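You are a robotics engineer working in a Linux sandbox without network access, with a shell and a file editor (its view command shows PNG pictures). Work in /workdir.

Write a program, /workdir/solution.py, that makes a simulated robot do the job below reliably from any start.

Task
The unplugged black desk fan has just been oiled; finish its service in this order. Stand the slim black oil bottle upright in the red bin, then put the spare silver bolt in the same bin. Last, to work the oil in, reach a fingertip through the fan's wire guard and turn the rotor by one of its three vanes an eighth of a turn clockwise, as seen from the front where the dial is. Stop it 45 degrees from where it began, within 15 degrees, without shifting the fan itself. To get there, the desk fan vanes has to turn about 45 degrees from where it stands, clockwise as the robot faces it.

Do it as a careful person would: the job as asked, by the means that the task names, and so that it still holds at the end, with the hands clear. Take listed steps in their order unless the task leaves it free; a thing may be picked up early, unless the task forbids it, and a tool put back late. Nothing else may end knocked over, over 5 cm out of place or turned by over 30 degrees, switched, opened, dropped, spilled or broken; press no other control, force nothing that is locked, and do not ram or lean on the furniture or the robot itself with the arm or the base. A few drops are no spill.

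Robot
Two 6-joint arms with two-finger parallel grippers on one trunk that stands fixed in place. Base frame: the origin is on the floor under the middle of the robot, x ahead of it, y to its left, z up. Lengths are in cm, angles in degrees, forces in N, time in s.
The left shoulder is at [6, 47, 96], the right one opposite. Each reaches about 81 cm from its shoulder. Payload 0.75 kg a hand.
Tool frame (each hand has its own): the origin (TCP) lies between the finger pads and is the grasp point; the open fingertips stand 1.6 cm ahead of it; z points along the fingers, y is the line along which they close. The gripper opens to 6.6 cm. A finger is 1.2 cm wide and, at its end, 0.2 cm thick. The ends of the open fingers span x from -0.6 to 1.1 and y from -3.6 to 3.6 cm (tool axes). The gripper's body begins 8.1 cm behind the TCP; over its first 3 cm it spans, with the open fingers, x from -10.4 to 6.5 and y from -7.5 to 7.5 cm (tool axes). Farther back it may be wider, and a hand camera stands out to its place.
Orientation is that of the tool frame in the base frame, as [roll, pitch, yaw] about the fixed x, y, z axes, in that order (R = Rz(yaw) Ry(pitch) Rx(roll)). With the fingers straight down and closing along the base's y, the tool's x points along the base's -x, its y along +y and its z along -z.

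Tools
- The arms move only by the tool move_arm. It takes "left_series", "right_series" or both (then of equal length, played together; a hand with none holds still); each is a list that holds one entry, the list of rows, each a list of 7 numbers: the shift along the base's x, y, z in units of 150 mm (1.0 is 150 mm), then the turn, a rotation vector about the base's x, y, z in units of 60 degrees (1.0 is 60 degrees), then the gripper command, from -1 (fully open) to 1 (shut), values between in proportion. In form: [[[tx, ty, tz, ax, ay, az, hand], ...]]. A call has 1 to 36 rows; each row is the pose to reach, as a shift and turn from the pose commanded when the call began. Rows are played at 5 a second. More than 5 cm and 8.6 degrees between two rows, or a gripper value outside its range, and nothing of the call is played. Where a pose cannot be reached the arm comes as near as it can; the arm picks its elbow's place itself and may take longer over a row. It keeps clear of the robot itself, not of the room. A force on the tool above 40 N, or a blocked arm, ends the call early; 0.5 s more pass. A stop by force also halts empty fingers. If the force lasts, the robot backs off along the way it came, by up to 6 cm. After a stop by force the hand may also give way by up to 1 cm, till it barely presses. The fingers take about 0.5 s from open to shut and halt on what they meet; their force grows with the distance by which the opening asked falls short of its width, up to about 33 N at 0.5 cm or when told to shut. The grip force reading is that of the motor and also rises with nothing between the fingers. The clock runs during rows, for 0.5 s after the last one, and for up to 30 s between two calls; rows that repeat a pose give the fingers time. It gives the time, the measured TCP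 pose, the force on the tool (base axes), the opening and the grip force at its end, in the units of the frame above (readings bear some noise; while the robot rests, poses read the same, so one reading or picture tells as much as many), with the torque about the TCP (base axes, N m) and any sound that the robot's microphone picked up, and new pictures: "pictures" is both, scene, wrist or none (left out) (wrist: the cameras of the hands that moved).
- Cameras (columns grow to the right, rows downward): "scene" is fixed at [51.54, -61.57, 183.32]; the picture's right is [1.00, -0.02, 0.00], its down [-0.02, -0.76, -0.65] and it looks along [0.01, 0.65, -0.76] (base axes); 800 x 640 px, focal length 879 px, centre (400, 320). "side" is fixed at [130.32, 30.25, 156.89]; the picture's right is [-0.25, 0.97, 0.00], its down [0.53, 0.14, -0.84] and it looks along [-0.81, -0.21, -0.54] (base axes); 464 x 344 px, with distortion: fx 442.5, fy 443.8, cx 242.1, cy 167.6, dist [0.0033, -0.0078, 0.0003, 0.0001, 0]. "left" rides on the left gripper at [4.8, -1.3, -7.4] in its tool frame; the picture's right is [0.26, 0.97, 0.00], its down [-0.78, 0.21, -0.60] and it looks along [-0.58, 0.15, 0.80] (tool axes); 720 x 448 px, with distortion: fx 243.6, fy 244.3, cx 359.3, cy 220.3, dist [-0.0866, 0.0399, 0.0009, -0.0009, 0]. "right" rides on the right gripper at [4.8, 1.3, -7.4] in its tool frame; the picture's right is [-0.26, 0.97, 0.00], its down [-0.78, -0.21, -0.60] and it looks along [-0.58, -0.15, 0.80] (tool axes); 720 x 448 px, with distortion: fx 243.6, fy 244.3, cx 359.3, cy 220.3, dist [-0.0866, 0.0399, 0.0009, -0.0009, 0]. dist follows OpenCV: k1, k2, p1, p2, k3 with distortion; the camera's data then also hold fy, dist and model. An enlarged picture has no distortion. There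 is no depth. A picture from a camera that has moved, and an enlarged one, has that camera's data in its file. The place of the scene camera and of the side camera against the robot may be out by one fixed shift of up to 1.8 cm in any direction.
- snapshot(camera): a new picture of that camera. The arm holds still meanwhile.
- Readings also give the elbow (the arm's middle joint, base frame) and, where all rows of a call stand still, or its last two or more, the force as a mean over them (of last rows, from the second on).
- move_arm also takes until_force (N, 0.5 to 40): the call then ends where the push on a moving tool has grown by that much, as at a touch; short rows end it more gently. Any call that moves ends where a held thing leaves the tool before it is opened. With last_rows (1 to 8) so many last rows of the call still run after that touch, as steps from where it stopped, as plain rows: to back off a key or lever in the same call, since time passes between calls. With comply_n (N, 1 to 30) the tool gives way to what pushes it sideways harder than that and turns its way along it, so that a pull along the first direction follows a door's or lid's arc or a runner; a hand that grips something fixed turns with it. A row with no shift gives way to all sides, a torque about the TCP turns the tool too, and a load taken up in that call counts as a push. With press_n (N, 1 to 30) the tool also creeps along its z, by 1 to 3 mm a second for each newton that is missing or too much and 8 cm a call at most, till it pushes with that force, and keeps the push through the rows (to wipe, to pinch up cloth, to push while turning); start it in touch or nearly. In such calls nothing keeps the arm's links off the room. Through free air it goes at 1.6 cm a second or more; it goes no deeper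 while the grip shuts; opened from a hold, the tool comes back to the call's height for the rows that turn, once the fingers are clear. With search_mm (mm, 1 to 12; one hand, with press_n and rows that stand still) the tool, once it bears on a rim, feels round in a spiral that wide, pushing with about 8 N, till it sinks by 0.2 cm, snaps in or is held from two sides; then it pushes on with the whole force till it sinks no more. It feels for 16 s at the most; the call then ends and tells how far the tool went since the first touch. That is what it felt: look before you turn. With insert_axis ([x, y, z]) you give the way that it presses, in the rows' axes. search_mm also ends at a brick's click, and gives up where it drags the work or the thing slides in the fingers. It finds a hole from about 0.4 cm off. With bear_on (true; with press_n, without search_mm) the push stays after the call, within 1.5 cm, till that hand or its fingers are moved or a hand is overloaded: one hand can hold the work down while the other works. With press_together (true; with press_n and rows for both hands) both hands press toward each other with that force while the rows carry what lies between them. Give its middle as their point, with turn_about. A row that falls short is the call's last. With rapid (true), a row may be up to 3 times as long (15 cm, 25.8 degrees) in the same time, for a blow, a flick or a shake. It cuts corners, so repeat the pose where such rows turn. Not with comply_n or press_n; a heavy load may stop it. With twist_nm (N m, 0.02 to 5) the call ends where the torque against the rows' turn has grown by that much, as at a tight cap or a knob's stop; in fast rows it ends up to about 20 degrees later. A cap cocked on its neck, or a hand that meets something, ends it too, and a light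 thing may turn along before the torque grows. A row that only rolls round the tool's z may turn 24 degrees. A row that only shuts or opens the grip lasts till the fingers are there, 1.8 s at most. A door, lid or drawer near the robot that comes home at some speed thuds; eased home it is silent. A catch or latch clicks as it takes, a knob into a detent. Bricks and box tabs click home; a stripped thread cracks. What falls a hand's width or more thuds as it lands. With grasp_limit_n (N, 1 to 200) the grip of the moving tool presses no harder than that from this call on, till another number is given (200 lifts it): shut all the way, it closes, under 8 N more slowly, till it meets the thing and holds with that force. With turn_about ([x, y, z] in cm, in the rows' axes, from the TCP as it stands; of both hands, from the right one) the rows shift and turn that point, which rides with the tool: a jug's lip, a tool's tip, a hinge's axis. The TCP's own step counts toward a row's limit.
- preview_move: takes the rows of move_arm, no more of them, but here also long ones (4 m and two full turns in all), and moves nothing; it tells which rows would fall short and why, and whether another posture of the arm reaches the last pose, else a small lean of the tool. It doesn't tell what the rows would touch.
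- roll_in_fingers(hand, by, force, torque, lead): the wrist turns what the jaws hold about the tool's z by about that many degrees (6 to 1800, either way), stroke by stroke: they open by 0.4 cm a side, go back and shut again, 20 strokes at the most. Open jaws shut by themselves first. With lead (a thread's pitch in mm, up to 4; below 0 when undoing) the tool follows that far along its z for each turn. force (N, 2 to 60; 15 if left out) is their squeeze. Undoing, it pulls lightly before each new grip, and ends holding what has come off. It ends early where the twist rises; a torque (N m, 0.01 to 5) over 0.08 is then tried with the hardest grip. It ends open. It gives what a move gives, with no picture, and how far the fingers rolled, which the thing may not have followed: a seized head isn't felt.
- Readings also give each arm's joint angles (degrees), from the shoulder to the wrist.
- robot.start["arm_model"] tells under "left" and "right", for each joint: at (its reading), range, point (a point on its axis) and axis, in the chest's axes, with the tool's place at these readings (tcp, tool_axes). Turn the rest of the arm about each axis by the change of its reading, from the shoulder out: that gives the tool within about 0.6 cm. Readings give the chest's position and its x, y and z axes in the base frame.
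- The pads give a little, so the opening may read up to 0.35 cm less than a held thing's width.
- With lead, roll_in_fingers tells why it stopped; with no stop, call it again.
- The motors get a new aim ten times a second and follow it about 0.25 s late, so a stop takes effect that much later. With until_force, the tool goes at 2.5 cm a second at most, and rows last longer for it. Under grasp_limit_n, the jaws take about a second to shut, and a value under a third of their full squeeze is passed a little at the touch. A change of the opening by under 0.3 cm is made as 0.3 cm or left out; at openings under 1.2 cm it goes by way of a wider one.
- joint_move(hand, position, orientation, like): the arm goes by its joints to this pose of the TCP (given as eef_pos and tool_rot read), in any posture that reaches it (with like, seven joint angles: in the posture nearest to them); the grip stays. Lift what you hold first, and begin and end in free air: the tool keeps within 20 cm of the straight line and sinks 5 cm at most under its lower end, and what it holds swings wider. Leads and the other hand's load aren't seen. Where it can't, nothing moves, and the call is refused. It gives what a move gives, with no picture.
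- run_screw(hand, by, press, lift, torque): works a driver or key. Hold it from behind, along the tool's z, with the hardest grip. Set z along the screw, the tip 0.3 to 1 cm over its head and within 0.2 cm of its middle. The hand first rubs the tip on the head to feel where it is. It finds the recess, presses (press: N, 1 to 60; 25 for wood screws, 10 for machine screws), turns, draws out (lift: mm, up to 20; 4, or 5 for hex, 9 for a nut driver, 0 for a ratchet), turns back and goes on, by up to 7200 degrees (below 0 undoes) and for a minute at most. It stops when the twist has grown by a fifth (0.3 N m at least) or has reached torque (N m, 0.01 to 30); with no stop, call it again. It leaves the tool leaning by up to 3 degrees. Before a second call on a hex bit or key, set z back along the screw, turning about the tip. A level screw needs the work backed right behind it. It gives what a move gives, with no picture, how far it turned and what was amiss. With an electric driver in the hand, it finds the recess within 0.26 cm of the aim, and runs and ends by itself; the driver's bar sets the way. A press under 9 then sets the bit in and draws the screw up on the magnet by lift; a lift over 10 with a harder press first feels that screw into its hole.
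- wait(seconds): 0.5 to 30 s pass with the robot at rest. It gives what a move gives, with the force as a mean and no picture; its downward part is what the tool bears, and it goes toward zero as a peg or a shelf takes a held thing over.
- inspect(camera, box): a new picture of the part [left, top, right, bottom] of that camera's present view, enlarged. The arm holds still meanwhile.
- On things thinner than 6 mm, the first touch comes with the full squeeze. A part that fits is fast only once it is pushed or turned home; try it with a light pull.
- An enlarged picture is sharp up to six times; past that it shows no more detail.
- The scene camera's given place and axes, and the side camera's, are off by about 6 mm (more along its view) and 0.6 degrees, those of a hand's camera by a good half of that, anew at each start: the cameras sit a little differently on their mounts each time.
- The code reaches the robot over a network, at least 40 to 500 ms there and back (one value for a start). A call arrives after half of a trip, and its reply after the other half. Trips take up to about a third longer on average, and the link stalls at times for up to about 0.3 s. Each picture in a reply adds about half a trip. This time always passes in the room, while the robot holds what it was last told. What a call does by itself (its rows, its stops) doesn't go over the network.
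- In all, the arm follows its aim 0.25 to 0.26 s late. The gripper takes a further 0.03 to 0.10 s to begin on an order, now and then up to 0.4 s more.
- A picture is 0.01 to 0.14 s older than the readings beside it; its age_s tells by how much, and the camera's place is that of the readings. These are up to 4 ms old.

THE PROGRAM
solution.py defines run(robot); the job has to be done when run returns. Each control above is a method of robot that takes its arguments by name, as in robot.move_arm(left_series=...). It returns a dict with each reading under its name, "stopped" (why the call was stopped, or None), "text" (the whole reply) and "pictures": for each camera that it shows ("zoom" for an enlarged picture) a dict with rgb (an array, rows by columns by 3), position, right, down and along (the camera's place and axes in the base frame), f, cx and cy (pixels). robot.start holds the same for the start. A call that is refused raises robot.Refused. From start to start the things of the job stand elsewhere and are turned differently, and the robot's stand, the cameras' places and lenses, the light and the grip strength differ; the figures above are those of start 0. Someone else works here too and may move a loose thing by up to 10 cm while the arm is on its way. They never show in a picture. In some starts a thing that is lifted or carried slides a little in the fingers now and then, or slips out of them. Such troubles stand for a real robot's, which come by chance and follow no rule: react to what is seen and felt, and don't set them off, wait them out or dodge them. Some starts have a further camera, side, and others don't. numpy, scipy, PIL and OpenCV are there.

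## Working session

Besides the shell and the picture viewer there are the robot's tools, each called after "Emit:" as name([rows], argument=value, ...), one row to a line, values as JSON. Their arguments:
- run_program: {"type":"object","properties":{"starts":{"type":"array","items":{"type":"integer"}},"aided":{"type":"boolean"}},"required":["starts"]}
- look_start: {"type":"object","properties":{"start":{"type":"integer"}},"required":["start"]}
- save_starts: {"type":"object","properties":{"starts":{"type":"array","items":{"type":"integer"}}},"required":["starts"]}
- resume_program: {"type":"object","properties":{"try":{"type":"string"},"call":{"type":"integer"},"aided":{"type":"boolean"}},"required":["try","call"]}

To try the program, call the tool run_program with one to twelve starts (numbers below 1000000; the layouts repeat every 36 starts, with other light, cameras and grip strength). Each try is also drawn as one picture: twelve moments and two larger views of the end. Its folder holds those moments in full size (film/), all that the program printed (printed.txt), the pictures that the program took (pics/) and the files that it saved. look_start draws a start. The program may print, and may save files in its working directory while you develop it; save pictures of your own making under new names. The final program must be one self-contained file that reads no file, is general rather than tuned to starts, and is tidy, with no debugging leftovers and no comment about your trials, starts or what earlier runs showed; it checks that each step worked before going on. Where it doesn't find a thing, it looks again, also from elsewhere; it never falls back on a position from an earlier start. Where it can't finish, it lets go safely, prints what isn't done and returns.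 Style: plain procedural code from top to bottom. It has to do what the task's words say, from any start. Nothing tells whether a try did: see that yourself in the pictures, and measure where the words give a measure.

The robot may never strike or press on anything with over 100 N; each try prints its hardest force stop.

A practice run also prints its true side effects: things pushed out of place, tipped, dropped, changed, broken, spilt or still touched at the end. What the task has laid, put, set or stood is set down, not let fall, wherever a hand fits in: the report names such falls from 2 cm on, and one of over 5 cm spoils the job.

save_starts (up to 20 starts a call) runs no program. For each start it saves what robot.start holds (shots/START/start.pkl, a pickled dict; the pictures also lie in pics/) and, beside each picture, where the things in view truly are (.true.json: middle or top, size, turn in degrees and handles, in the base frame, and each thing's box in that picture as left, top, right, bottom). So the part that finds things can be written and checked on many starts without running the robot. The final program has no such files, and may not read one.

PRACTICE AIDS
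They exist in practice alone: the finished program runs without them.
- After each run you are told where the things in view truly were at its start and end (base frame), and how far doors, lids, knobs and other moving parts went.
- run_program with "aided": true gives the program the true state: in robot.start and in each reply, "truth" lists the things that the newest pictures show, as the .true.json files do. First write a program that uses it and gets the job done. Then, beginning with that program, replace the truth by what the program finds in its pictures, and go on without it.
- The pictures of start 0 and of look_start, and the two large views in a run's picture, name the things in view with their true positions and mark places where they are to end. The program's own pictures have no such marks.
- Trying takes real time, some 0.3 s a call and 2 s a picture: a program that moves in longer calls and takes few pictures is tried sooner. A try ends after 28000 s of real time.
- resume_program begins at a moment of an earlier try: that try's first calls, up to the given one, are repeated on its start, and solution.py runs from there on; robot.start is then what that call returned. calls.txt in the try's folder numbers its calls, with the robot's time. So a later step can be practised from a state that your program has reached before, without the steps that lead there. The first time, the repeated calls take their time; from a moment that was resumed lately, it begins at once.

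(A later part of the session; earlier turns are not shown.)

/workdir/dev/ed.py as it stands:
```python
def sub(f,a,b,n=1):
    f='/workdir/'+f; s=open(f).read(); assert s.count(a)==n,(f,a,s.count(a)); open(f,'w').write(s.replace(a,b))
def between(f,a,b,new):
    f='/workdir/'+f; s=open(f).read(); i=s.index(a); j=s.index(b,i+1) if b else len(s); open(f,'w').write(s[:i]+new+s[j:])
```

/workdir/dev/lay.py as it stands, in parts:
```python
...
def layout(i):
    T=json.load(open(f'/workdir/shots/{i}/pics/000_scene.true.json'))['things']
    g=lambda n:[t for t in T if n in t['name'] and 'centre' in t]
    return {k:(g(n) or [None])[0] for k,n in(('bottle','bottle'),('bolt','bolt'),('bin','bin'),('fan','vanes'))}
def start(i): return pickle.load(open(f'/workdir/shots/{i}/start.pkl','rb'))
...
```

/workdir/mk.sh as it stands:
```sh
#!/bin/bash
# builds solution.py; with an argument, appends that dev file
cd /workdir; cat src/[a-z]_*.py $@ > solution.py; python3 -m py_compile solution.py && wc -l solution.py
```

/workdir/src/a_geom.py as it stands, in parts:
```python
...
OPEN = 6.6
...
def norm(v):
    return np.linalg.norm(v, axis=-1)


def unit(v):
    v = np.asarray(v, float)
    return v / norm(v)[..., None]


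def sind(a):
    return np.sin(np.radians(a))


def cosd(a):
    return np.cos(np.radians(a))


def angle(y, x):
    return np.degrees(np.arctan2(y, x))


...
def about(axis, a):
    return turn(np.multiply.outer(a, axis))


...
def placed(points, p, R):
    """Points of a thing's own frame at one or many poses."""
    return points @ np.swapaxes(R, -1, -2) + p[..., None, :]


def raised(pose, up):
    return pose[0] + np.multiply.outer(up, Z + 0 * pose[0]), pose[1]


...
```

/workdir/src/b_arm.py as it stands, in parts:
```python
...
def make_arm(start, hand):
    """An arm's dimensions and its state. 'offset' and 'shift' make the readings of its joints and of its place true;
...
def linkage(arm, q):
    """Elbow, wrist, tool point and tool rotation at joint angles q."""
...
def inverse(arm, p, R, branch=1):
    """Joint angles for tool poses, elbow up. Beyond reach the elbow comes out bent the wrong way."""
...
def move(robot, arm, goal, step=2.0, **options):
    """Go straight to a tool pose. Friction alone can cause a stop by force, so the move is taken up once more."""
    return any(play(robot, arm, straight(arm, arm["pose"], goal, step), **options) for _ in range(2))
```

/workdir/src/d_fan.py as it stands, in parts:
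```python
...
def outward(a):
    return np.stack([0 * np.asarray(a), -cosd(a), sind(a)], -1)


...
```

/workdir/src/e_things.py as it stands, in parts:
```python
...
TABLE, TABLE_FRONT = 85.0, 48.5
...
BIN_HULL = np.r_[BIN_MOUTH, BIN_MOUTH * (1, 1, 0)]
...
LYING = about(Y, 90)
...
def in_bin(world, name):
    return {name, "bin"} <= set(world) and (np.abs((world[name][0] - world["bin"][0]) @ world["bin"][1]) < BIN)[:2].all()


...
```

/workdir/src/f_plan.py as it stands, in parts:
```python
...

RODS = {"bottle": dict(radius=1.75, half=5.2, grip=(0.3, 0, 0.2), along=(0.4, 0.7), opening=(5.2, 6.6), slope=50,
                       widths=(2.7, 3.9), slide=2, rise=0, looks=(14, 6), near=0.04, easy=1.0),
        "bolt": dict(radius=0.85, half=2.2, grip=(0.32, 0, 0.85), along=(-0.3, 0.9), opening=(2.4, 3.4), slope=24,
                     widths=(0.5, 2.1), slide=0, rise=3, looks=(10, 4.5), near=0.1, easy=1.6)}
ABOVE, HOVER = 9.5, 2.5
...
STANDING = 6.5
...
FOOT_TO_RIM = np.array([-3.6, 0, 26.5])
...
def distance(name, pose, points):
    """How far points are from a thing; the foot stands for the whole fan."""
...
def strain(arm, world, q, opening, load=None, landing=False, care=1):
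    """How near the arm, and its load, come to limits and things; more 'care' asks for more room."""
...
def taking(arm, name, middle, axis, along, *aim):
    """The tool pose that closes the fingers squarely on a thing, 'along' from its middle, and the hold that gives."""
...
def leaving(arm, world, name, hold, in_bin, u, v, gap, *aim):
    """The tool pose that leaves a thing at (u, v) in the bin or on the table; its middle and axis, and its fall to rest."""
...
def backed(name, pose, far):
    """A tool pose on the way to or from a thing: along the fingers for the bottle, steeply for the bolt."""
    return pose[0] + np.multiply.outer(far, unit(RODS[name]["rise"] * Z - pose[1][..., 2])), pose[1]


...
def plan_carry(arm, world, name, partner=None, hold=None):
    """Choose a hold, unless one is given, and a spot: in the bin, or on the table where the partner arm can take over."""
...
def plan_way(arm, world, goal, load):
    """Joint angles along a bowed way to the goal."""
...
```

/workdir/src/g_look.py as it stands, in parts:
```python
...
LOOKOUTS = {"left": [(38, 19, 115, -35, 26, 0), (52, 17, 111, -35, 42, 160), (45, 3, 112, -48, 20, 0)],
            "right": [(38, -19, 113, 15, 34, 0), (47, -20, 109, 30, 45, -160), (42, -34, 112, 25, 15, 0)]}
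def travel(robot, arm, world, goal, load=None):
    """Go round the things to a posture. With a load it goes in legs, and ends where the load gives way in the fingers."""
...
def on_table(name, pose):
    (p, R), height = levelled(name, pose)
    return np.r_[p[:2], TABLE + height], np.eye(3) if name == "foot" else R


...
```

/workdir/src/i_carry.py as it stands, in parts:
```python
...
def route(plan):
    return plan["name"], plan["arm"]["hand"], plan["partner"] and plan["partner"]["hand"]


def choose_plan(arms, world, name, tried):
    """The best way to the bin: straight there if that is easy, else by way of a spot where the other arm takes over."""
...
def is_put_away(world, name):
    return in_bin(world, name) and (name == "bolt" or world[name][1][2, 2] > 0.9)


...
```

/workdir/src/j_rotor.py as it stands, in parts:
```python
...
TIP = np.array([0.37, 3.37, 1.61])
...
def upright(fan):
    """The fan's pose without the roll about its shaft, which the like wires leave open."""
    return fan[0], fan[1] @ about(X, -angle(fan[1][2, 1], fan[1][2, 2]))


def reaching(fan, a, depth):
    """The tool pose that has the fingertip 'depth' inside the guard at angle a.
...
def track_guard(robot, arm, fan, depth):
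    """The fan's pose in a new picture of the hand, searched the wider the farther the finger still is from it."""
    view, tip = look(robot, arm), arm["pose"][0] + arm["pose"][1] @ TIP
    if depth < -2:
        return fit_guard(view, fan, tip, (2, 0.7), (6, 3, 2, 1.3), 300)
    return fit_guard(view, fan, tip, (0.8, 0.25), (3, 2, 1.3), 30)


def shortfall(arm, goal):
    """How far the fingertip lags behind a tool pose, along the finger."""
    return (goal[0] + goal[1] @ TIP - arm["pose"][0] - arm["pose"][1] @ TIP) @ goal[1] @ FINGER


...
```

```bash
cd /workdir; cat > /tmp/e.py <<'EOF'
import sys; sys.path.insert(0,'/workdir/dev')
from ed import *
between('src/j_rotor.py','TIP = ','def upright','''TIP = np.array([0.37, 3.37, 1.61])
FINGER = np.array([0, -sind(14.7), cosd(14.7)])
ACROSS = np.cross(FINGER, X)
DEEP, SHALLOW = 2.55, 2.15  # The fingertip eases out as it sweeps, so that it does not bear on the vane's slope.
WANTED = 45
# Angles from a vane's middle at which the finger goes in and at which it pushes: clockwise on the vane's slope,
# and anticlockwise against its edge.
ONWARD, BACK = (12, -11), (-42, -36)


''')
between('src/j_rotor.py','def reaching(','def face_fan','''def reaching(fan, a, depth):
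    """The tool pose that has the fingertip 'depth' inside the guard at angle a, in the middle of the slightly
    twelve-sided gap. The wrist trails: clear of the table low down, and within reach high up."""
    p, frame = upright(fan)
    gap = -2.77 * X + (11.76 + 0.12 * cosd(12 * a)) * outward(a)
    x, z = -outward(a + 90), unit(X - outward(a))
    R = np.column_stack([x, np.cross(z, x), z]) @ about(ACROSS, np.interp(a, (-50, 0, 12, 36), (15, 0, 0, -25)))
    return p + frame @ (gap + R @ (depth * FINGER - TIP)), frame @ R


''')
between('src/j_rotor.py','def shortfall(','def turn_rotor','''def shortfall(arm, goal):
    """How far the fingertip is from where a tool pose would have it, in that pose's axes."""
    return (goal[0] - arm["pose"][0] - arm["pose"][1] @ TIP) @ goal[1] + TIP


def stroke(robot, arm, world, fan, first, last):
    """Put the fingertip through the guard at one angle, sweep it to another, and draw it out backwards.
    It is steered clear of the gap's walls, and never forced much deeper than it has got."""
    sense = np.sign(last - first)
    way = [(first, depth) for depth in (-3, -1.3, 0, 1)] + [(first + 2 * sense, 1.8)]
    way += list(np.linspace((first + 4 * sense, DEEP), (last, SHALLOW), int(abs(last - first) / 6) + 2))
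    a, depth, steer = first, -7, 0
    ran = (travel(robot, arm, world, inverse(arm, *reaching(fan, a, -14)))
           and move(robot, arm, reaching(fan, a, depth), step=1))
    for next_a, next_depth in way:
        found, score = track_guard(robot, arm, fan, depth) if ran else (fan, 0)
        if score < 0.2:
            break
        if depth > 2:
            next_depth = min(next_depth, depth + 0.3 - shortfall(arm, reaching(found, a, depth)) @ FINGER)
        fan, a, depth = found, next_a, next_depth
        p, R = goal = reaching(fan, a, depth)
        ran = move(robot, arm, (p + steer * R @ ACROSS, R), step=1 if depth < 1.5 else 0.5, learn=0.7 * (depth < 0.5))
        ran = ran and (depth < -2 or shortfall(arm, goal) @ FINGER < 0.7)
        if depth > 0.5:
            steer = np.clip(steer + 0.6 * shortfall(arm, goal) @ ACROSS, -0.4, 0.4)
    for out, back in ((1.6, 4), (0.8, 5), (-1, 5), (-4, 8), (-12, 12)):
        if out < depth:
            found, score = track_guard(robot, arm, fan, depth) if depth > 0 else (fan, 0)
            fan, a, depth = found if score > 0.2 else fan, a - sense * min(back, abs(a - first)), out
            move(robot, arm, reaching(fan, a, depth), step=0.5 if depth > -2 else 1.5, learn=0)


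''')
EOF
python /tmp/e.py; cat > dev/sim.py <<'EOF'
"""offline check of the carry paths: ideal arms, true world. sim.py first last"""
from env import *
def tworld(i):
    L=lay.layout(i%20); c=lambda n:np.array(L[n]['centre'])
    W=dict(bin=(np.r_[c('bin')[:2],TABLE],about(Z,L['bin']['yaw'])),foot=(c('fan')-FOOT_TO_RIM,np.eye(3)),bottle=(c('bottle'),np.eye(3)),
           bolt=(np.r_[c('bolt')[:2],TABLE+.85],about(Z,L['bolt']['yaw'])@LYING))
    if i>=20:
        r=np.random.default_rng(i); fy=W['foot'][0][1]
        while True:
            W['bin']=(np.array([r.uniform(55,66),fy+r.uniform(24.5,39),TABLE]),about(Z,r.uniform(-180,180)))
            W['bottle']=(np.array([r.uniform(50,62),fy+r.uniform(0,21),TABLE+STANDING]),np.eye(3))
            W['bolt']=(np.array([r.uniform(50.4,59),fy+r.uniform(-10,8),TABLE+.85]),about(Z,r.uniform(-180,180))@LYING)
            if placed(BIN_HULL,*W['bin'])[:,0].min()>TABLE_FRONT and distance('bin',W['bin'],W['bottle'][0]-4*Z)>4.5 and not in_bin(W,'bottle') and min(norm((W[n][0]-W['foot'][0])[:2]) for n in('bottle','bolt'))>14.5 and norm((W['bolt'][0]-W['bottle'][0])[:2])>5.2: break
    return W
def rooms(arm,world,q,opening,load):
    global tight
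    got=[]; old=tight
    def spy(room): got.append(np.min(room)); return old(room)
    tight=spy; strain(arm,world,q,opening,load); tight=old
    names=['joint','table','hand']+[n for n in('foot','bin','bottle','bolt') if n in world]
    sc=dict(joint=9,table=.8,hand=.7,foot=1.3,bin=.8,bottle=.9,bolt=.7)
    return {n:g*sc[n] for n,g in zip(names,got)}
def go(arm,world,goal,load,tag):
    path=plan_way(arm,world,goal,load); dense=np.concatenate([np.linspace(a,b,4) for a,b in zip([arm['q']]+list(path),path)])
    r=rooms(arm,world,dense,arm['width'],load); p,R=linkage(arm,dense)[2:]
    s=' '.join('%s %.1f'%(k,v) for k,v in r.items() if v<(2 if k=='joint' else 1.8 if not(load and k=='table') else 1))
    if load and load['name']=='bottle':
        tilt=np.degrees(np.arccos((R@load['hold'][1])[:,2].min())); s+=' tilt %.0f'%tilt*int(tilt>25)
    if load:
        m=p+R@load['hold'][0]; s+=' x %.0f'%m[:,0].min()*int(m[:,0].min()<49.5); s+=' high %.0f'%(m[:,2].max()-TABLE)*int(m[:,2].max()>TABLE+20)
    d=np.abs(goal-arm['q']).max()
    at(arm,goal); return ' [%s %.0f%s]'%(tag,d,' '*bool(s)+s) if s or d>200 and load else ''
def at(arm,q): arm['q']=q; arm['pose']=linkage(arm,q)[2:]
def rest(arm):
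    pl=LOOKOUTS[arm['hand']][0]; return inverse(arm,np.array(pl[:3],float),about(Z,pl[3])@about(Y,180-pl[4])@about(Z,pl[5]))
def play_out(i,W=None):
    W=W or tworld(i); s=lay.start(0); arms={h:make_arm(s,h) for h in('left','right')}; out=[]; tried=[]
    for a in arms.values(): at(a,rest(a))
    for _ in range(7):
        name='bolt' if is_put_away(W,'bottle') else 'bottle'
        if is_put_away(W,name): break
        plan=choose_plan(arms,W,name,tried)
        if plan is None: out.append('NOPLAN '+name); break
        tried.append(route(plan)); arm=plan['arm']; rod=RODS[name]
        pose,hold=taking(arm,name,W[name][0],W[name][1][:,2],*plan['x'][:4]); t='%s:%s%s %.1f a%.1f'%(name[:4],arm['hand'][0],'>'*bool(plan['partner']),plan['cost'],plan['x'][0])
        arm['width']=arm['opening']=OPEN
        t+=go(arm,W,inverse(arm,*backed(name,pose,rod['looks'][0])),None,'to')
        at(arm,inverse(arm,*raised(pose,3))); arm['width']=3.3 if name=='bottle' else .84; arm['opening']=0; del W[name]
        load=dict(name=name,hold=hold); partner=plan['partner']
        plan=plan_carry(arm,W,name,partner,hold); t+=' / %.1f'%plan['cost']
        spot,mid,axis,fall=leaving(arm,W,name,hold,partner is None,*plan['x'][4:10])
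        t+=go(arm,W,inverse(arm,*raised(spot,ABOVE if partner is None else 4)),load,'carry')
        at(arm,inverse(arm,*spot)); W[name]=on_table(name,(mid,np.eye(3) if name=='bottle' else about(Z,angle(axis[1],axis[0]))@LYING))
        arm['width']=arm['opening']=rod['opening'][0]; at(arm,inverse(arm,*backed(name,spot,12)))
        t+=go(arm,W,rest(arm),None,'home'); out.append(t)
    print(i,' | '.join(out),flush=True)
if __name__=='__main__':
    for i in range(int(sys.argv[1]),int(sys.argv[2])): play_out(i)
EOF
cd dev; export OMP_NUM_THREADS=1; (timeout 560 python sim.py 0 10 > /tmp/s0.txt 2>&1 &); time timeout 560 python sim.py 10 20 > /tmp/s1.txt 2>&1; sleep 5; cat /tmp/s0.txt /tmp/s1.txt
```

```text
0 bott:l 0.8 a1.1 / 0.3 | bolt:r> 1.5 a0.6 / 0.8 | bolt:l 1.4 a-0.7 / 0.9
1 bott:l 0.7 a1.1 / 0.2 | bolt:r> 1.3 a-1.1 / 1.2 | bolt:l 1.4 a-1.2 / 0.6
2 bott:r> 0.5 a-0.3 / 0.4 | bott:l 0.5 a-0.3 / 0.3 | bolt:r> 1.1 a0.6 / 0.9 | bolt:l 1.4 a0.6 / 1.0
3 bott:r> 0.6 a-0.2 / 0.5 | bott:l 0.6 a0.7 / 0.1 | bolt:r> 1.2 a-0.8 / 1.2 | bolt:l 1.5 a-1.2 / 0.7
4 bott:r> 0.6 a-0.3 / 0.5 | bott:l 0.7 a1.1 / 0.2 | bolt:r> 2.0 a0.2 / 1.0 | bolt:l 1.7 a-1.0 / 1.0
5 bott:r 0.9 a0.9 / 0.4 | bolt:r> 1.7 a0.2 / 1.6 | bolt:l 2.0 a0.6 / 0.8
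6 bott:r> 0.7 a-0.3 / 0.4 | bott:l 0.5 a1.1 / 0.1 | bolt:r> 1.3 a0.6 / 0.9 | bolt:l 1.1 a0.6 / 0.6
7 bott:r 1.0 a1.0 / 0.6 | bolt:r> 1.8 a0.1 / 1.6 | bolt:l 1.8 a-1.2 / 0.7
8 bott:l 0.8 a0.7 / 0.4 [carry 18  high 21] | bolt:r> 1.3 a-0.5 / 1.3 | bolt:r> 2.1 a0.4 / 1.2 | bolt:l 2.5 a0.6 / 1.7
10 bott:r> 0.5 a-0.3 / 0.4 | bott:l 0.8 a1.1 / 0.4 | bolt:r> 1.0 a-0.6 / 0.9 | bolt:l 3.2 a0.6 / 1.5
11 bott:r> 0.5 a-0.3 / 0.4 | bott:l 0.6 a0.6 / 0.3 | bolt:r> 1.6 a0.6 / 0.8 | bolt:l 1.8 a-1.2 / 1.4
12 bott:l 0.5 a-0.1 / 0.3 | bolt:r> 1.0 a-1.2 / 0.8 | bolt:l 1.6 a-0.7 / 1.1
13 bott:l 0.9 a1.1 / 0.3 [carry 17  high 21] | bolt:r> 1.8 a-0.9 / 1.4 | bolt:l 2.5 a-1.2 / 1.8
14 bott:l 0.9 a1.0 / 0.5 | bolt:r> 1.0 a-1.2 / 0.9 | bolt:l 2.4 a0.4 / 1.9
15 bott:l 1.0 a1.1 / 0.3 | bolt:r> 1.0 a-1.1 / 1.0 | bolt:l 1.2 a-0.8 / 1.1
16 bott:l 0.7 a1.1 / 0.3 | bolt:r> 1.0 a-0.9 / 0.8 | bolt:l 2.1 a-1.1 / 1.6
17 bott:r> 0.6 a-0.3 / 0.5 | bott:l 0.6 a0.2 / 0.2 | bolt:r> 1.5 a0.3 / 1.4 | bolt:l 2.0 a0.6 / 0.9
18 bott:l 0.3 a-0.3 / 0.1 | bolt:r> 1.3 a-1.2 / 0.9 | bolt:l 1.0 a-1.2 / 0.6
19 bott:r> 0.6 a-0.3 / 0.4 | bott:l 0.4 a-0.3 / 0.1 | bolt:r> 1.2 a-0.7 / 1.1 | bolt:l 1.5 a0.6 / 0.8
real	5m25.443s
user	5m1.147s
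sys	0m20.404s
```

```bash
cd /workdir; sed -i 's/along=(0.4, 0.7), opening=(5.2/along=(0.2, 0.5), opening=(5.2/' src/f_plan.py; ./mk.sh dev/trace.py; cp -r src old/src_029; cd dev; export OMP_NUM_THREADS=1; nohup python sim.py 20 90 > /tmp/s2.txt 2>&1 &
```

```text
1348 solution.py
```

Emit:
run_program(starts=[158,306,269,194,81,123,160,197,234,264,299,360], aided=true)

```text
start 158: the program ran to its end; ended at 620 s after 297 calls; force stops 0; side effects: none; picture: runs/029_start158/film.png
truly, at the start (base frame, cm): sealed contact oil bottle middle [51.1, -1.6, 91.5], turned 160.0 degrees; rework bin top [66.0, 9.0, 85.3], turned -87.0 degrees; bolt middle [52.8, -14.4, 85.9], turned 82.0 degrees; rework bin middle [66.0, 9.0, 88.0], turned -87.0 degrees; desk fan vanes middle [69.3, -20.0, 111.5], turned to -0.0 degrees (shut 0.0, open 180.0)
truly, at the end (base frame, cm): sealed contact oil bottle middle [65.1, 7.5, 91.8], turned 166.0 degrees; rework bin top [66.0, 9.0, 85.3], turned -87.0 degrees; bolt middle [63.8, 10.9, 88.0], turned -94.0 degrees; rework bin middle [66.0, 9.0, 88.0], turned -87.0 degrees; desk fan vanes middle [69.4, -20.1, 111.5], turned to 46.0 degrees (shut 0.0, open 180.0); desk fan speed dial middle [66.5, -20.1, 89.7], turned to 0.0 degrees (shut 0.0, open 120.0); desk fan middle [73.5, -20.0, 104.9], turned -90.0 degrees
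truly, parts that move: desk fan vanes turns from 0 (shut) to 180 (open) degrees: -0 at the start, -0 to 46 on the way, 46 at the end; desk fan speed dial turns from 0 (shut) to 120 (open) degrees: 0 at the start, 0 to 0 on the way, 0 at the end; insulation tester power switch turns from -7 (shut) to 7 (open) degrees: -7 at the start, -7 to -7 on the way, -7 at the end; programming jig power switch turns from -7 (shut) to 7 (open) degrees: -7 at the start, -7 to -7 on the way, -7 at the end; programming jig flash key slides from 0 (shut) to 3 (open) mm: -0 at the start, -0 to -0 on the way, -0 at the end; programming jig test key slides from 0 (shut) to 3 (open) mm: -0 at the start, -0 to -0 on the way, -0 at the end; programming jig clamp turns from 0 (shut) to 80 (open) degrees: -0 at the start, -0 to -0 on the way, -0 at the end; insulation tester hood turns from 0 (shut) to 80 (open) degrees: -0 at the start, -0 to -0 on the way, -0 at the end
Done: bottle and bolt are in the bin, and the rotor has turned by 46 degrees.
wall 1975 cpu 192 pics 73

start 306: the program ran to its end; ended at 541 s after 238 calls; force stops 0; side effects: none; picture: runs/029_start306/film.png
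truly, at the start (base frame, cm): sealed contact oil bottle middle [51.2, -1.3, 91.5], turned -74.0 degrees; rework bin top [59.1, 23.6, 85.3], turned 102.0 degrees; bolt middle [58.2, -8.0, 85.9], turned 28.0 degrees; rework bin middle [59.1, 23.6, 88.0], turned 102.0 degrees; desk fan vanes middle [69.3, -15.0, 111.5], turned to -0.0 degrees (shut 0.0, open 180.0)
truly, at the end (base frame, cm): sealed contact oil bottle middle [63.6, 24.2, 91.8], turned -35.0 degrees; rework bin top [59.0, 24.0, 85.3], turned 101.0 degrees; bolt middle [57.6, 22.8, 86.2], turned 9.0 degrees; rework bin middle [59.0, 24.0, 88.0], turned 101.0 degrees; desk fan vanes middle [69.4, -15.1, 111.5], turned to 44.2 degrees (shut 0.0, open 180.0); desk fan speed dial middle [66.5, -15.1, 89.7], turned to 0.0 degrees (shut 0.0, open 120.0); desk fan middle [73.5, -15.0, 104.9], turned -90.0 degrees
truly, parts that move: desk fan vanes turns from 0 (shut) to 180 (open) degrees: -0 at the start, -0 to 44.2 on the way, 44.2 at the end; desk fan speed dial turns from 0 (shut) to 120 (open) degrees: 0 at the start, 0 to 0 on the way, 0 at the end; insulation tester power switch turns from -7 (shut) to 7 (open) degrees: -7 at the start, -7 to -7 on the way, -7 at the end; programming jig power switch turns from -7 (shut) to 7 (open) degrees: -7 at the start, -7 to -7 on the way, -7 at the end; programming jig flash key slides from 0 (shut) to 3 (open) mm: -0 at the start, -0 to -0 on the way, -0 at the end; programming jig test key slides from 0 (shut) to 3 (open) mm: -0 at the start, -0 to -0 on the way, -0 at the end; programming jig clamp turns from 0 (shut) to 80 (open) degrees: -0 at the start, -0 to -0 on the way, -0 at the end; insulation tester hood turns from 0 (shut) to 80 (open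) degrees: -0 at the start, -0 to -0 on the way, -0 at the end
Done: bottle and bolt are in the bin, and the rotor has turned by 44 degrees.
wall 1856 cpu 131 pics 61

start 269: the program ran to its end; ended at 687 s after 325 calls; force stops 0; side effects: none; picture: runs/029_start269/film.png
truly, at the start (base frame, cm): sealed contact oil bottle middle [57.3, -10.5, 91.5], turned 28.0 degrees; rework bin top [57.8, 10.1, 85.3], turned 96.0 degrees; bolt middle [52.1, -28.3, 85.9], turned 162.0 degrees; rework bin middle [57.8, 10.1, 88.0], turned 96.0 degrees; desk fan vanes middle [69.3, -20.0, 111.5], turned to -0.0 degrees (shut 0.0, open 180.0)
truly, at the end (base frame, cm): sealed contact oil bottle middle [63.0, 9.6, 91.8], turned 65.0 degrees; rework bin top [57.8, 10.1, 85.3], turned 96.0 degrees; bolt middle [58.3, 8.5, 86.2], turned 106.0 degrees; rework bin middle [57.8, 10.1, 88.0], turned 96.0 degrees; desk fan vanes middle [69.4, -20.0, 111.5], turned to 46.3 degrees (shut 0.0, open 180.0); desk fan speed dial middle [66.5, -20.0, 89.7], turned to 0.0 degrees (shut 0.0, open 120.0); desk fan middle [73.5, -20.0, 104.9], turned -90.0 degrees
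truly, parts that move: desk fan vanes turns from 0 (shut) to 180 (open) degrees: -0 at the start, -0 to 46.3 on the way, 46.3 at the end; desk fan speed dial turns from 0 (shut) to 120 (open) degrees: 0 at the start, 0 to 0 on the way, 0 at the end; insulation tester power switch turns from -7 (shut) to 7 (open) degrees: -7 at the start, -7 to -7 on the way, -7 at the end; programming jig power switch turns from -7 (shut) to 7 (open) degrees: -7 at the start, -7 to -7 on the way, -7 at the end; programming jig flash key slides from 0 (shut) to 3 (open) mm: -0 at the start, -0 to -0 on the way, -0 at the end; programming jig test key slides from 0 (shut) to 3 (open) mm: -0 at the start, -0 to -0 on the way, -0 at the end; insulation tester voltage dial turns from -70 (shut) to 70 (open) degrees: -70 at the start, -70 to -70 on the way, -70 at the end; programming jig clamp turns from 0 (shut) to 80 (open) degrees: -0 at the start, -0 to -0 on the way, -0 at the end
Done: bottle and bolt are in the bin, and the rotor has turned by 47 degrees.
wall 2169 cpu 204 pics 79

start 194: the program ran to its end; ended at 507 s after 244 calls; force stops 1, the hardest at 40 N; side effects: none; picture: runs/029_start194/film.png
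truly, at the start (base frame, cm): sealed contact oil bottle middle [51.1, -1.6, 91.5], turned 160.0 degrees; rework bin top [66.0, 9.0, 85.3], turned -87.0 degrees; bolt middle [52.8, -14.4, 85.9], turned 82.0 degrees; rework bin middle [66.0, 9.0, 88.0], turned -87.0 degrees; desk fan vanes middle [69.3, -20.0, 111.5], turned to -0.0 degrees (shut 0.0, open 180.0)
truly, at the end (base frame, cm): sealed contact oil bottle middle [69.3, 11.9, 91.8], turned -173.0 degrees; rework bin top [66.0, 9.0, 85.3], turned -87.0 degrees; bolt middle [65.5, 6.7, 86.1], turned 27.0 degrees; rework bin middle [66.0, 9.0, 88.0], turned -87.0 degrees; desk fan vanes middle [69.4, -20.0, 111.5], turned to 45.1 degrees (shut 0.0, open 180.0); desk fan speed dial middle [66.5, -20.1, 89.7], turned to 0.0 degrees (shut 0.0, open 120.0); desk fan middle [73.5, -20.0, 104.9], turned -90.0 degrees
truly, parts that move: desk fan vanes turns from 0 (shut) to 180 (open) degrees: -0 at the start, -0 to 45.1 on the way, 45.1 at the end; desk fan speed dial turns from 0 (shut) to 120 (open) degrees: 0 at the start, 0 to 0 on the way, 0 at the end; insulation tester power switch turns from -7 (shut) to 7 (open) degrees: -7 at the start, -7 to -7 on the way, -7 at the end; programming jig power switch turns from -7 (shut) to 7 (open) degrees: -7 at the start, -7 to -7 on the way, -7 at the end; programming jig flash key slides from 0 (shut) to 3 (open) mm: -0 at the start, -0 to -0 on the way, -0 at the end; programming jig clamp turns from 0 (shut) to 80 (open) degrees: -0 at the start, -0 to -0 on the way, -0 at the end; programming jig test key slides from 0 (shut) to 3 (open) mm: -0 at the start, -0 to -0 on the way, -0 at the end; insulation tester hood turns from 0 (shut) to 80 (open) degrees: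 -0 at the start, -0 to -0 on the way, -0 at the end
Done: bottle and bolt are in the bin, and the rotor has turned by 44 degrees.
wall 1650 cpu 151 pics 65

start 81: the program ran to its end; ended at 681 s after 323 calls; force stops 0; side effects: none; picture: runs/029_start81/film.png
truly, at the start (base frame, cm): sealed contact oil bottle middle [51.5, -17.2, 91.5], turned 123.0 degrees; rework bin top [55.9, 16.0, 85.3], turned -34.0 degrees; bolt middle [58.3, -15.7, 85.9], turned 97.0 degrees; rework bin middle [55.9, 16.0, 88.0], turned -34.0 degrees; desk fan vanes middle [69.3, -20.0, 111.5], turned to -0.0 degrees (shut 0.0, open 180.0)
truly, at the end (base frame, cm): sealed contact oil bottle middle [55.1, 10.9, 91.8], turned -178.0 degrees; rework bin top [55.9, 16.0, 85.3], turned -34.0 degrees; bolt middle [59.1, 18.1, 86.2], turned 149.0 degrees; rework bin middle [55.9, 16.0, 88.0], turned -34.0 degrees; desk fan vanes middle [69.4, -20.1, 111.5], turned to 44.1 degrees (shut 0.0, open 180.0); desk fan speed dial middle [66.5, -20.1, 89.7], turned to 0.0 degrees (shut 0.0, open 120.0); desk fan middle [73.5, -20.0, 104.9], turned -90.0 degrees
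truly, parts that move: desk fan vanes turns from 0 (shut) to 180 (open) degrees: -0 at the start, -0 to 44.1 on the way, 44.1 at the end; desk fan speed dial turns from 0 (shut) to 120 (open) degrees: 0 at the start, 0 to 0 on the way, 0 at the end; insulation tester power switch turns from -7 (shut) to 7 (open) degrees: -7 at the start, -7 to -7 on the way, -7 at the end; programming jig power switch turns from -7 (shut) to 7 (open) degrees: -7 at the start, -7 to -7 on the way, -7 at the end; programming jig flash key slides from 0 (shut) to 3 (open) mm: -0 at the start, -0 to -0 on the way, -0 at the end; programming jig test key slides from 0 (shut) to 3 (open) mm: -0 at the start, -0 to -0 on the way, -0 at the end; programming jig clamp turns from 0 (shut) to 80 (open) degrees: -0 at the start, -0 to -0 on the way, -0 at the end; insulation tester hood turns from 0 (shut) to 80 (open) degrees: -0 at the start, -0 to -0 on the way, -0 at the end
Done: bottle and bolt are in the bin, and the rotor has turned by 43 degrees.
wall 2102 cpu 214 pics 79

start 123: the program ran to its end; ended at 738 s after 291 calls; force stops 0; side effects: none; picture: runs/029_start123/film.png
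truly, at the start (base frame, cm): sealed contact oil bottle middle [57.6, -5.5, 91.5], turned 10.0 degrees; rework bin top [63.1, 14.7, 85.3], turned -177.0 degrees; bolt middle [51.5, -17.3, 85.9], turned 90.0 degrees; rework bin middle [63.1, 14.7, 88.0], turned -177.0 degrees; desk fan vanes middle [69.3, -15.0, 111.5], turned to -0.0 degrees (shut 0.0, open 180.0)
truly, at the end (base frame, cm): sealed contact oil bottle middle [65.8, 11.7, 91.8], turned 29.0 degrees; rework bin top [63.1, 14.7, 85.3], turned -177.0 degrees; bolt middle [65.0, 16.2, 86.0], turned -127.0 degrees; rework bin middle [63.1, 14.7, 88.0], turned -177.0 degrees; desk fan vanes middle [69.4, -15.0, 111.5], turned to 43.2 degrees (shut 0.0, open 180.0); desk fan speed dial middle [66.5, -15.0, 89.7], turned to 0.0 degrees (shut 0.0, open 120.0); desk fan middle [73.5, -15.0, 104.9], turned -90.0 degrees
truly, parts that move: desk fan vanes turns from 0 (shut) to 180 (open) degrees: -0 at the start, -0 to 43.2 on the way, 43.2 at the end; desk fan speed dial turns from 0 (shut) to 120 (open) degrees: 0 at the start, 0 to 0 on the way, 0 at the end; insulation tester power switch turns from -7 (shut) to 7 (open) degrees: -7 at the start, -7 to -7 on the way, -7 at the end; programming jig power switch turns from -7 (shut) to 7 (open) degrees: -7 at the start, -7 to -7 on the way, -7 at the end; programming jig flash key slides from 0 (shut) to 3 (open) mm: -0 at the start, -0 to -0 on the way, -0 at the end; programming jig test key slides from 0 (shut) to 3 (open) mm: -0 at the start, -0 to -0 on the way, -0 at the end; programming jig clamp turns from 0 (shut) to 80 (open) degrees: -0 at the start, -0 to -0 on the way, -0 at the end; insulation tester hood turns from 0 (shut) to 80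 (open) degrees: -0 at the start, -0 to -0 on the way, -0 at the end
Done: bottle and bolt are in the bin, and the rotor has turned by 42 degrees.
wall 2224 cpu 190 pics 73

start 160: the program ran to its end; ended at 519 s after 235 calls; force stops 0; side effects: none; picture: runs/029_start160/film.png
truly, at the start (base frame, cm): sealed contact oil bottle middle [50.8, -6.1, 91.5], turned 0.0 degrees; rework bin top [65.1, 16.6, 85.3], turned -29.0 degrees; bolt middle [56.6, -27.2, 85.9], turned -70.0 degrees; rework bin middle [65.1, 16.6, 88.0], turned -29.0 degrees; desk fan vanes middle [69.3, -20.0, 111.5], turned to -0.0 degrees (shut 0.0, open 180.0)
truly, at the end (base frame, cm): sealed contact oil bottle middle [66.2, 11.6, 91.8], turned 27.0 degrees; rework bin top [65.1, 16.6, 85.3], turned -28.0 degrees; bolt middle [68.1, 18.6, 86.2], turned -29.0 degrees; rework bin middle [65.1, 16.6, 88.0], turned -28.0 degrees; desk fan vanes middle [69.3, -20.0, 111.5], turned to 45.6 degrees (shut 0.0, open 180.0); desk fan speed dial middle [66.5, -20.0, 89.7], turned to 0.0 degrees (shut 0.0, open 120.0); desk fan middle [73.5, -20.0, 104.9], turned -90.0 degrees
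truly, parts that move: desk fan vanes turns from 0 (shut) to 180 (open) degrees: -0 at the start, -0 to 45.6 on the way, 45.6 at the end; desk fan speed dial turns from 0 (shut) to 120 (open) degrees: 0 at the start, 0 to 0 on the way, 0 at the end; insulation tester power switch turns from -7 (shut) to 7 (open) degrees: -7 at the start, -7 to -7 on the way, -7 at the end; programming jig power switch turns from -7 (shut) to 7 (open) degrees: -7 at the start, -7 to -7 on the way, -7 at the end; programming jig flash key slides from 0 (shut) to 3 (open) mm: -0 at the start, -0 to -0 on the way, -0 at the end; programming jig test key slides from 0 (shut) to 3 (open) mm: -0 at the start, -0 to -0 on the way, -0 at the end; programming jig clamp turns from 0 (shut) to 80 (open) degrees: -0 at the start, -0 to -0 on the way, -0 at the end; insulation tester hood turns from 0 (shut) to 80 (open) degrees: -0 at the start, -0 to -0 on the way, -0 at the end
Done: bottle and bolt are in the bin, and the rotor has turned by 46 degrees.
wall 1667 cpu 134 pics 61

start 197: the program ran to its end; ended at 622 s after 272 calls; force stops 0; side effects: none; picture: runs/029_start197/film.png
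truly, at the start (base frame, cm): sealed contact oil bottle middle [57.3, -10.5, 91.5], turned 28.0 degrees; rework bin top [57.8, 10.1, 85.3], turned 96.0 degrees; bolt middle [52.1, -28.3, 85.9], turned 162.0 degrees; rework bin middle [57.8, 10.1, 88.0], turned 96.0 degrees; desk fan vanes middle [69.3, -20.0, 111.5], turned to -0.0 degrees (shut 0.0, open 180.0)
truly, at the end (base frame, cm): sealed contact oil bottle middle [62.2, 9.8, 91.8], turned 63.0 degrees; rework bin top [57.8, 10.1, 85.3], turned 96.0 degrees; bolt middle [57.2, 7.7, 86.2], turned 179.0 degrees; rework bin middle [57.8, 10.1, 88.0], turned 96.0 degrees; desk fan vanes middle [69.4, -20.0, 111.5], turned to 45.2 degrees (shut 0.0, open 180.0); desk fan speed dial middle [66.5, -20.0, 89.7], turned to 0.0 degrees (shut 0.0, open 120.0); desk fan middle [73.5, -20.0, 104.9], turned -90.0 degrees
truly, parts that move: desk fan vanes turns from 0 (shut) to 180 (open) degrees: -0 at the start, -0 to 45.2 on the way, 45.2 at the end; desk fan speed dial turns from 0 (shut) to 120 (open) degrees: 0 at the start, 0 to 0 on the way, 0 at the end; insulation tester power switch turns from -7 (shut) to 7 (open) degrees: -7 at the start, -7 to -7 on the way, -7 at the end; programming jig power switch turns from -7 (shut) to 7 (open) degrees: -7 at the start, -7 to -7 on the way, -7 at the end; programming jig flash key slides from 0 (shut) to 3 (open) mm: -0 at the start, -0 to -0 on the way, -0 at the end; programming jig test key slides from 0 (shut) to 3 (open) mm: -0 at the start, -0 to -0 on the way, -0 at the end; insulation tester voltage dial turns from -70 (shut) to 70 (open) degrees: -70 at the start, -70 to -70 on the way, -70 at the end; programming jig clamp turns from 0 (shut) to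 80 (open) degrees: -0 at the start, -0 to -0 on the way, -0 at the end
Done: bottle and bolt are in the bin, and the rotor has turned by 45 degrees.
wall 1937 cpu 160 pics 67

start 234: the program ran to its end; ended at 503 s after 241 calls; force stops 0; side effects: none; picture: runs/029_start234/film.png
truly, at the start (base frame, cm): sealed contact oil bottle middle [51.2, -1.3, 91.5], turned -74.0 degrees; rework bin top [59.1, 23.6, 85.3], turned 102.0 degrees; bolt middle [58.2, -8.0, 85.9], turned 28.0 degrees; rework bin middle [59.1, 23.6, 88.0], turned 102.0 degrees; desk fan vanes middle [69.3, -15.0, 111.5], turned to -0.0 degrees (shut 0.0, open 180.0)
truly, at the end (base frame, cm): sealed contact oil bottle middle [63.5, 24.0, 91.8], turned -34.0 degrees; rework bin top [59.1, 23.6, 85.3], turned 102.0 degrees; bolt middle [58.1, 25.4, 86.2], turned 26.0 degrees; rework bin middle [59.1, 23.6, 88.0], turned 102.0 degrees; desk fan vanes middle [69.3, -15.0, 111.5], turned to 42.1 degrees (shut 0.0, open 180.0); desk fan speed dial middle [66.5, -15.0, 89.7], turned to 0.0 degrees (shut 0.0, open 120.0); desk fan middle [73.5, -15.0, 104.9], turned -90.0 degrees
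truly, parts that move: desk fan vanes turns from 0 (shut) to 180 (open) degrees: -0 at the start, -0 to 42.1 on the way, 42.1 at the end; desk fan speed dial turns from 0 (shut) to 120 (open) degrees: 0 at the start, 0 to 0 on the way, 0 at the end; insulation tester power switch turns from -7 (shut) to 7 (open) degrees: -7 at the start, -7 to -7 on the way, -7 at the end; programming jig power switch turns from -7 (shut) to 7 (open) degrees: -7 at the start, -7 to -7 on the way, -7 at the end; programming jig flash key slides from 0 (shut) to 3 (open) mm: -0 at the start, -0 to -0 on the way, -0 at the end; programming jig test key slides from 0 (shut) to 3 (open) mm: -0 at the start, -0 to -0 on the way, -0 at the end; programming jig clamp turns from 0 (shut) to 80 (open) degrees: -0 at the start, -0 to -0 on the way, -0 at the end; insulation tester hood turns from 0 (shut) to 80 (open) degrees: -0 at the start, -0 to -0 on the way, -0 at the end
Done: bottle and bolt are in the bin, and the rotor has turned by 42 degrees.
wall 1767 cpu 139 pics 61

start 264: the program ran to its end; ended at 581 s after 247 calls; force stops 0; side effects: none; picture: runs/029_start264/film.png
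truly, at the start (base frame, cm): sealed contact oil bottle middle [55.4, 0.5, 91.5], turned 179.0 degrees; rework bin top [63.1, 19.5, 85.3], turned 169.0 degrees; bolt middle [52.5, -29.7, 85.9], turned 3.0 degrees; rework bin middle [63.1, 19.5, 88.0], turned 169.0 degrees; desk fan vanes middle [69.3, -20.0, 111.5], turned to -0.0 degrees (shut 0.0, open 180.0)
truly, at the end (base frame, cm): sealed contact oil bottle middle [65.7, 16.6, 91.8], turned -151.0 degrees; rework bin top [63.1, 19.5, 85.3], turned 169.0 degrees; bolt middle [62.7, 22.8, 86.2], turned 164.0 degrees; rework bin middle [63.1, 19.5, 88.0], turned 169.0 degrees; desk fan vanes middle [69.3, -20.0, 111.5], turned to 43.6 degrees (shut 0.0, open 180.0); desk fan speed dial middle [66.5, -20.0, 89.7], turned to 0.0 degrees (shut 0.0, open 120.0); desk fan middle [73.5, -20.0, 104.9], turned -90.0 degrees
truly, parts that move: desk fan vanes turns from 0 (shut) to 180 (open) degrees: -0 at the start, -0 to 43.6 on the way, 43.6 at the end; desk fan speed dial turns from 0 (shut) to 120 (open) degrees: 0 at the start, 0 to 0 on the way, 0 at the end; insulation tester power switch turns from -7 (shut) to 7 (open) degrees: -7 at the start, -7 to -7 on the way, -7 at the end; programming jig power switch turns from -7 (shut) to 7 (open) degrees: -7 at the start, -7 to -7 on the way, -7 at the end; programming jig flash key slides from 0 (shut) to 3 (open) mm: -0 at the start, -0 to -0 on the way, -0 at the end; programming jig test key slides from 0 (shut) to 3 (open) mm: -0 at the start, -0 to -0 on the way, -0 at the end; programming jig clamp turns from 0 (shut) to 80 (open) degrees: -0 at the start, -0 to -0 on the way, -0 at the end; insulation tester hood turns from 0 (shut) to 80 (open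) degrees: -0 at the start, -0 to -0 on the way, -0 at the end
Done: bottle and bolt are in the bin, and the rotor has turned by 43 degrees.
wall 1986 cpu 175 pics 67

start 299: the program ran to its end; ended at 558 s after 267 calls; force stops 0; side effects: none; picture: runs/029_start299/film.png
truly, at the start (base frame, cm): sealed contact oil bottle middle [51.4, -12.2, 91.5], turned -6.0 degrees; rework bin top [65.9, 18.8, 85.3], turned 172.0 degrees; bolt middle [57.6, -8.5, 85.9], turned -90.0 degrees; rework bin middle [65.9, 18.8, 88.0], turned 172.0 degrees; desk fan vanes middle [69.3, -15.0, 111.5], turned to -0.0 degrees (shut 0.0, open 180.0)
truly, at the end (base frame, cm): sealed contact oil bottle middle [67.0, 15.7, 91.8], turned -5.0 degrees; rework bin top [65.9, 18.8, 85.3], turned 172.0 degrees; bolt middle [65.8, 19.4, 86.0], turned 154.0 degrees; rework bin middle [65.9, 18.8, 88.0], turned 172.0 degrees; desk fan vanes middle [69.3, -15.0, 111.5], turned to 43.9 degrees (shut 0.0, open 180.0); desk fan speed dial middle [66.5, -15.0, 89.7], turned to 0.0 degrees (shut 0.0, open 120.0); desk fan middle [73.5, -15.0, 104.9], turned -90.0 degrees
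truly, parts that move: desk fan vanes turns from 0 (shut) to 180 (open) degrees: -0 at the start, -0 to 43.9 on the way, 43.9 at the end; desk fan speed dial turns from 0 (shut) to 120 (open) degrees: 0 at the start, 0 to 0 on the way, 0 at the end; insulation tester power switch turns from -7 (shut) to 7 (open) degrees: -7 at the start, -7 to -7 on the way, -7 at the end; programming jig test key slides from 0 (shut) to 3 (open) mm: -0 at the start, -0 to -0 on the way, -0 at the end; programming jig flash key slides from 0 (shut) to 3 (open) mm: -0 at the start, -0 to -0 on the way, -0 at the end; programming jig power switch turns from -7 (shut) to 7 (open) degrees: -7 at the start, -7 to -7 on the way, -7 at the end; programming jig clamp turns from 0 (shut) to 80 (open) degrees: -0 at the start, -0 to -0 on the way, -0 at the end; insulation tester voltage dial turns from -70 (shut) to 70 (open) degrees: -70 at the start, -70 to -70 on the way, -70 at the end
Done: bottle and bolt are in the bin, and the rotor has turned by 43 degrees.
wall 1747 cpu 164 pics 67

start 360: the program ran to its end; ended at 460 s after 233 calls; force stops 0; side effects: none; picture: runs/029_start360/film.png
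truly, at the start (base frame, cm): sealed contact oil bottle middle [61.9, 5.4, 91.5], turned 70.0 degrees; rework bin top [66.0, 20.6, 85.3], turned -60.0 degrees; bolt middle [55.5, -8.7, 85.9], turned -67.0 degrees; rework bin middle [66.0, 20.6, 88.0], turned -60.0 degrees; desk fan vanes middle [69.3, -15.0, 111.5], turned to -0.0 degrees (shut 0.0, open 180.0)
truly, at the end (base frame, cm): sealed contact oil bottle middle [70.5, 21.3, 91.8], turned 96.0 degrees; rework bin top [65.5, 20.3, 85.3], turned -60.0 degrees; bolt middle [65.5, 18.8, 86.2], turned -63.0 degrees; rework bin middle [65.5, 20.3, 88.0], turned -60.0 degrees; desk fan vanes middle [69.4, -15.0, 111.5], turned to 46.4 degrees (shut 0.0, open 180.0); desk fan speed dial middle [66.5, -15.0, 89.7], turned to 0.0 degrees (shut 0.0, open 120.0); desk fan middle [73.5, -15.0, 104.9], turned -90.0 degrees
truly, parts that move: desk fan vanes turns from 0 (shut) to 180 (open) degrees: -0 at the start, -0 to 46.4 on the way, 46.4 at the end; desk fan speed dial turns from 0 (shut) to 120 (open) degrees: 0 at the start, 0 to 0 on the way, 0 at the end; insulation tester power switch turns from -7 (shut) to 7 (open) degrees: -7 at the start, -7 to -7 on the way, -7 at the end; programming jig power switch turns from -7 (shut) to 7 (open) degrees: -7 at the start, -7 to -7 on the way, -7 at the end; programming jig flash key slides from 0 (shut) to 3 (open) mm: -0 at the start, -0 to -0 on the way, -0 at the end; programming jig test key slides from 0 (shut) to 3 (open) mm: -0 at the start, -0 to -0 on the way, -0 at the end; programming jig clamp turns from 0 (shut) to 80 (open) degrees: -0 at the start, -0 to -0 on the way, -0 at the end; insulation tester hood turns from 0 (shut) to 80 (open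) degrees: -0 at the start, -0 to -0 on the way, -0 at the end
Done: bottle and bolt are in the bin, and the rotor has turned by 46 degrees.
wall 1618 cpu 134 pics 61
```

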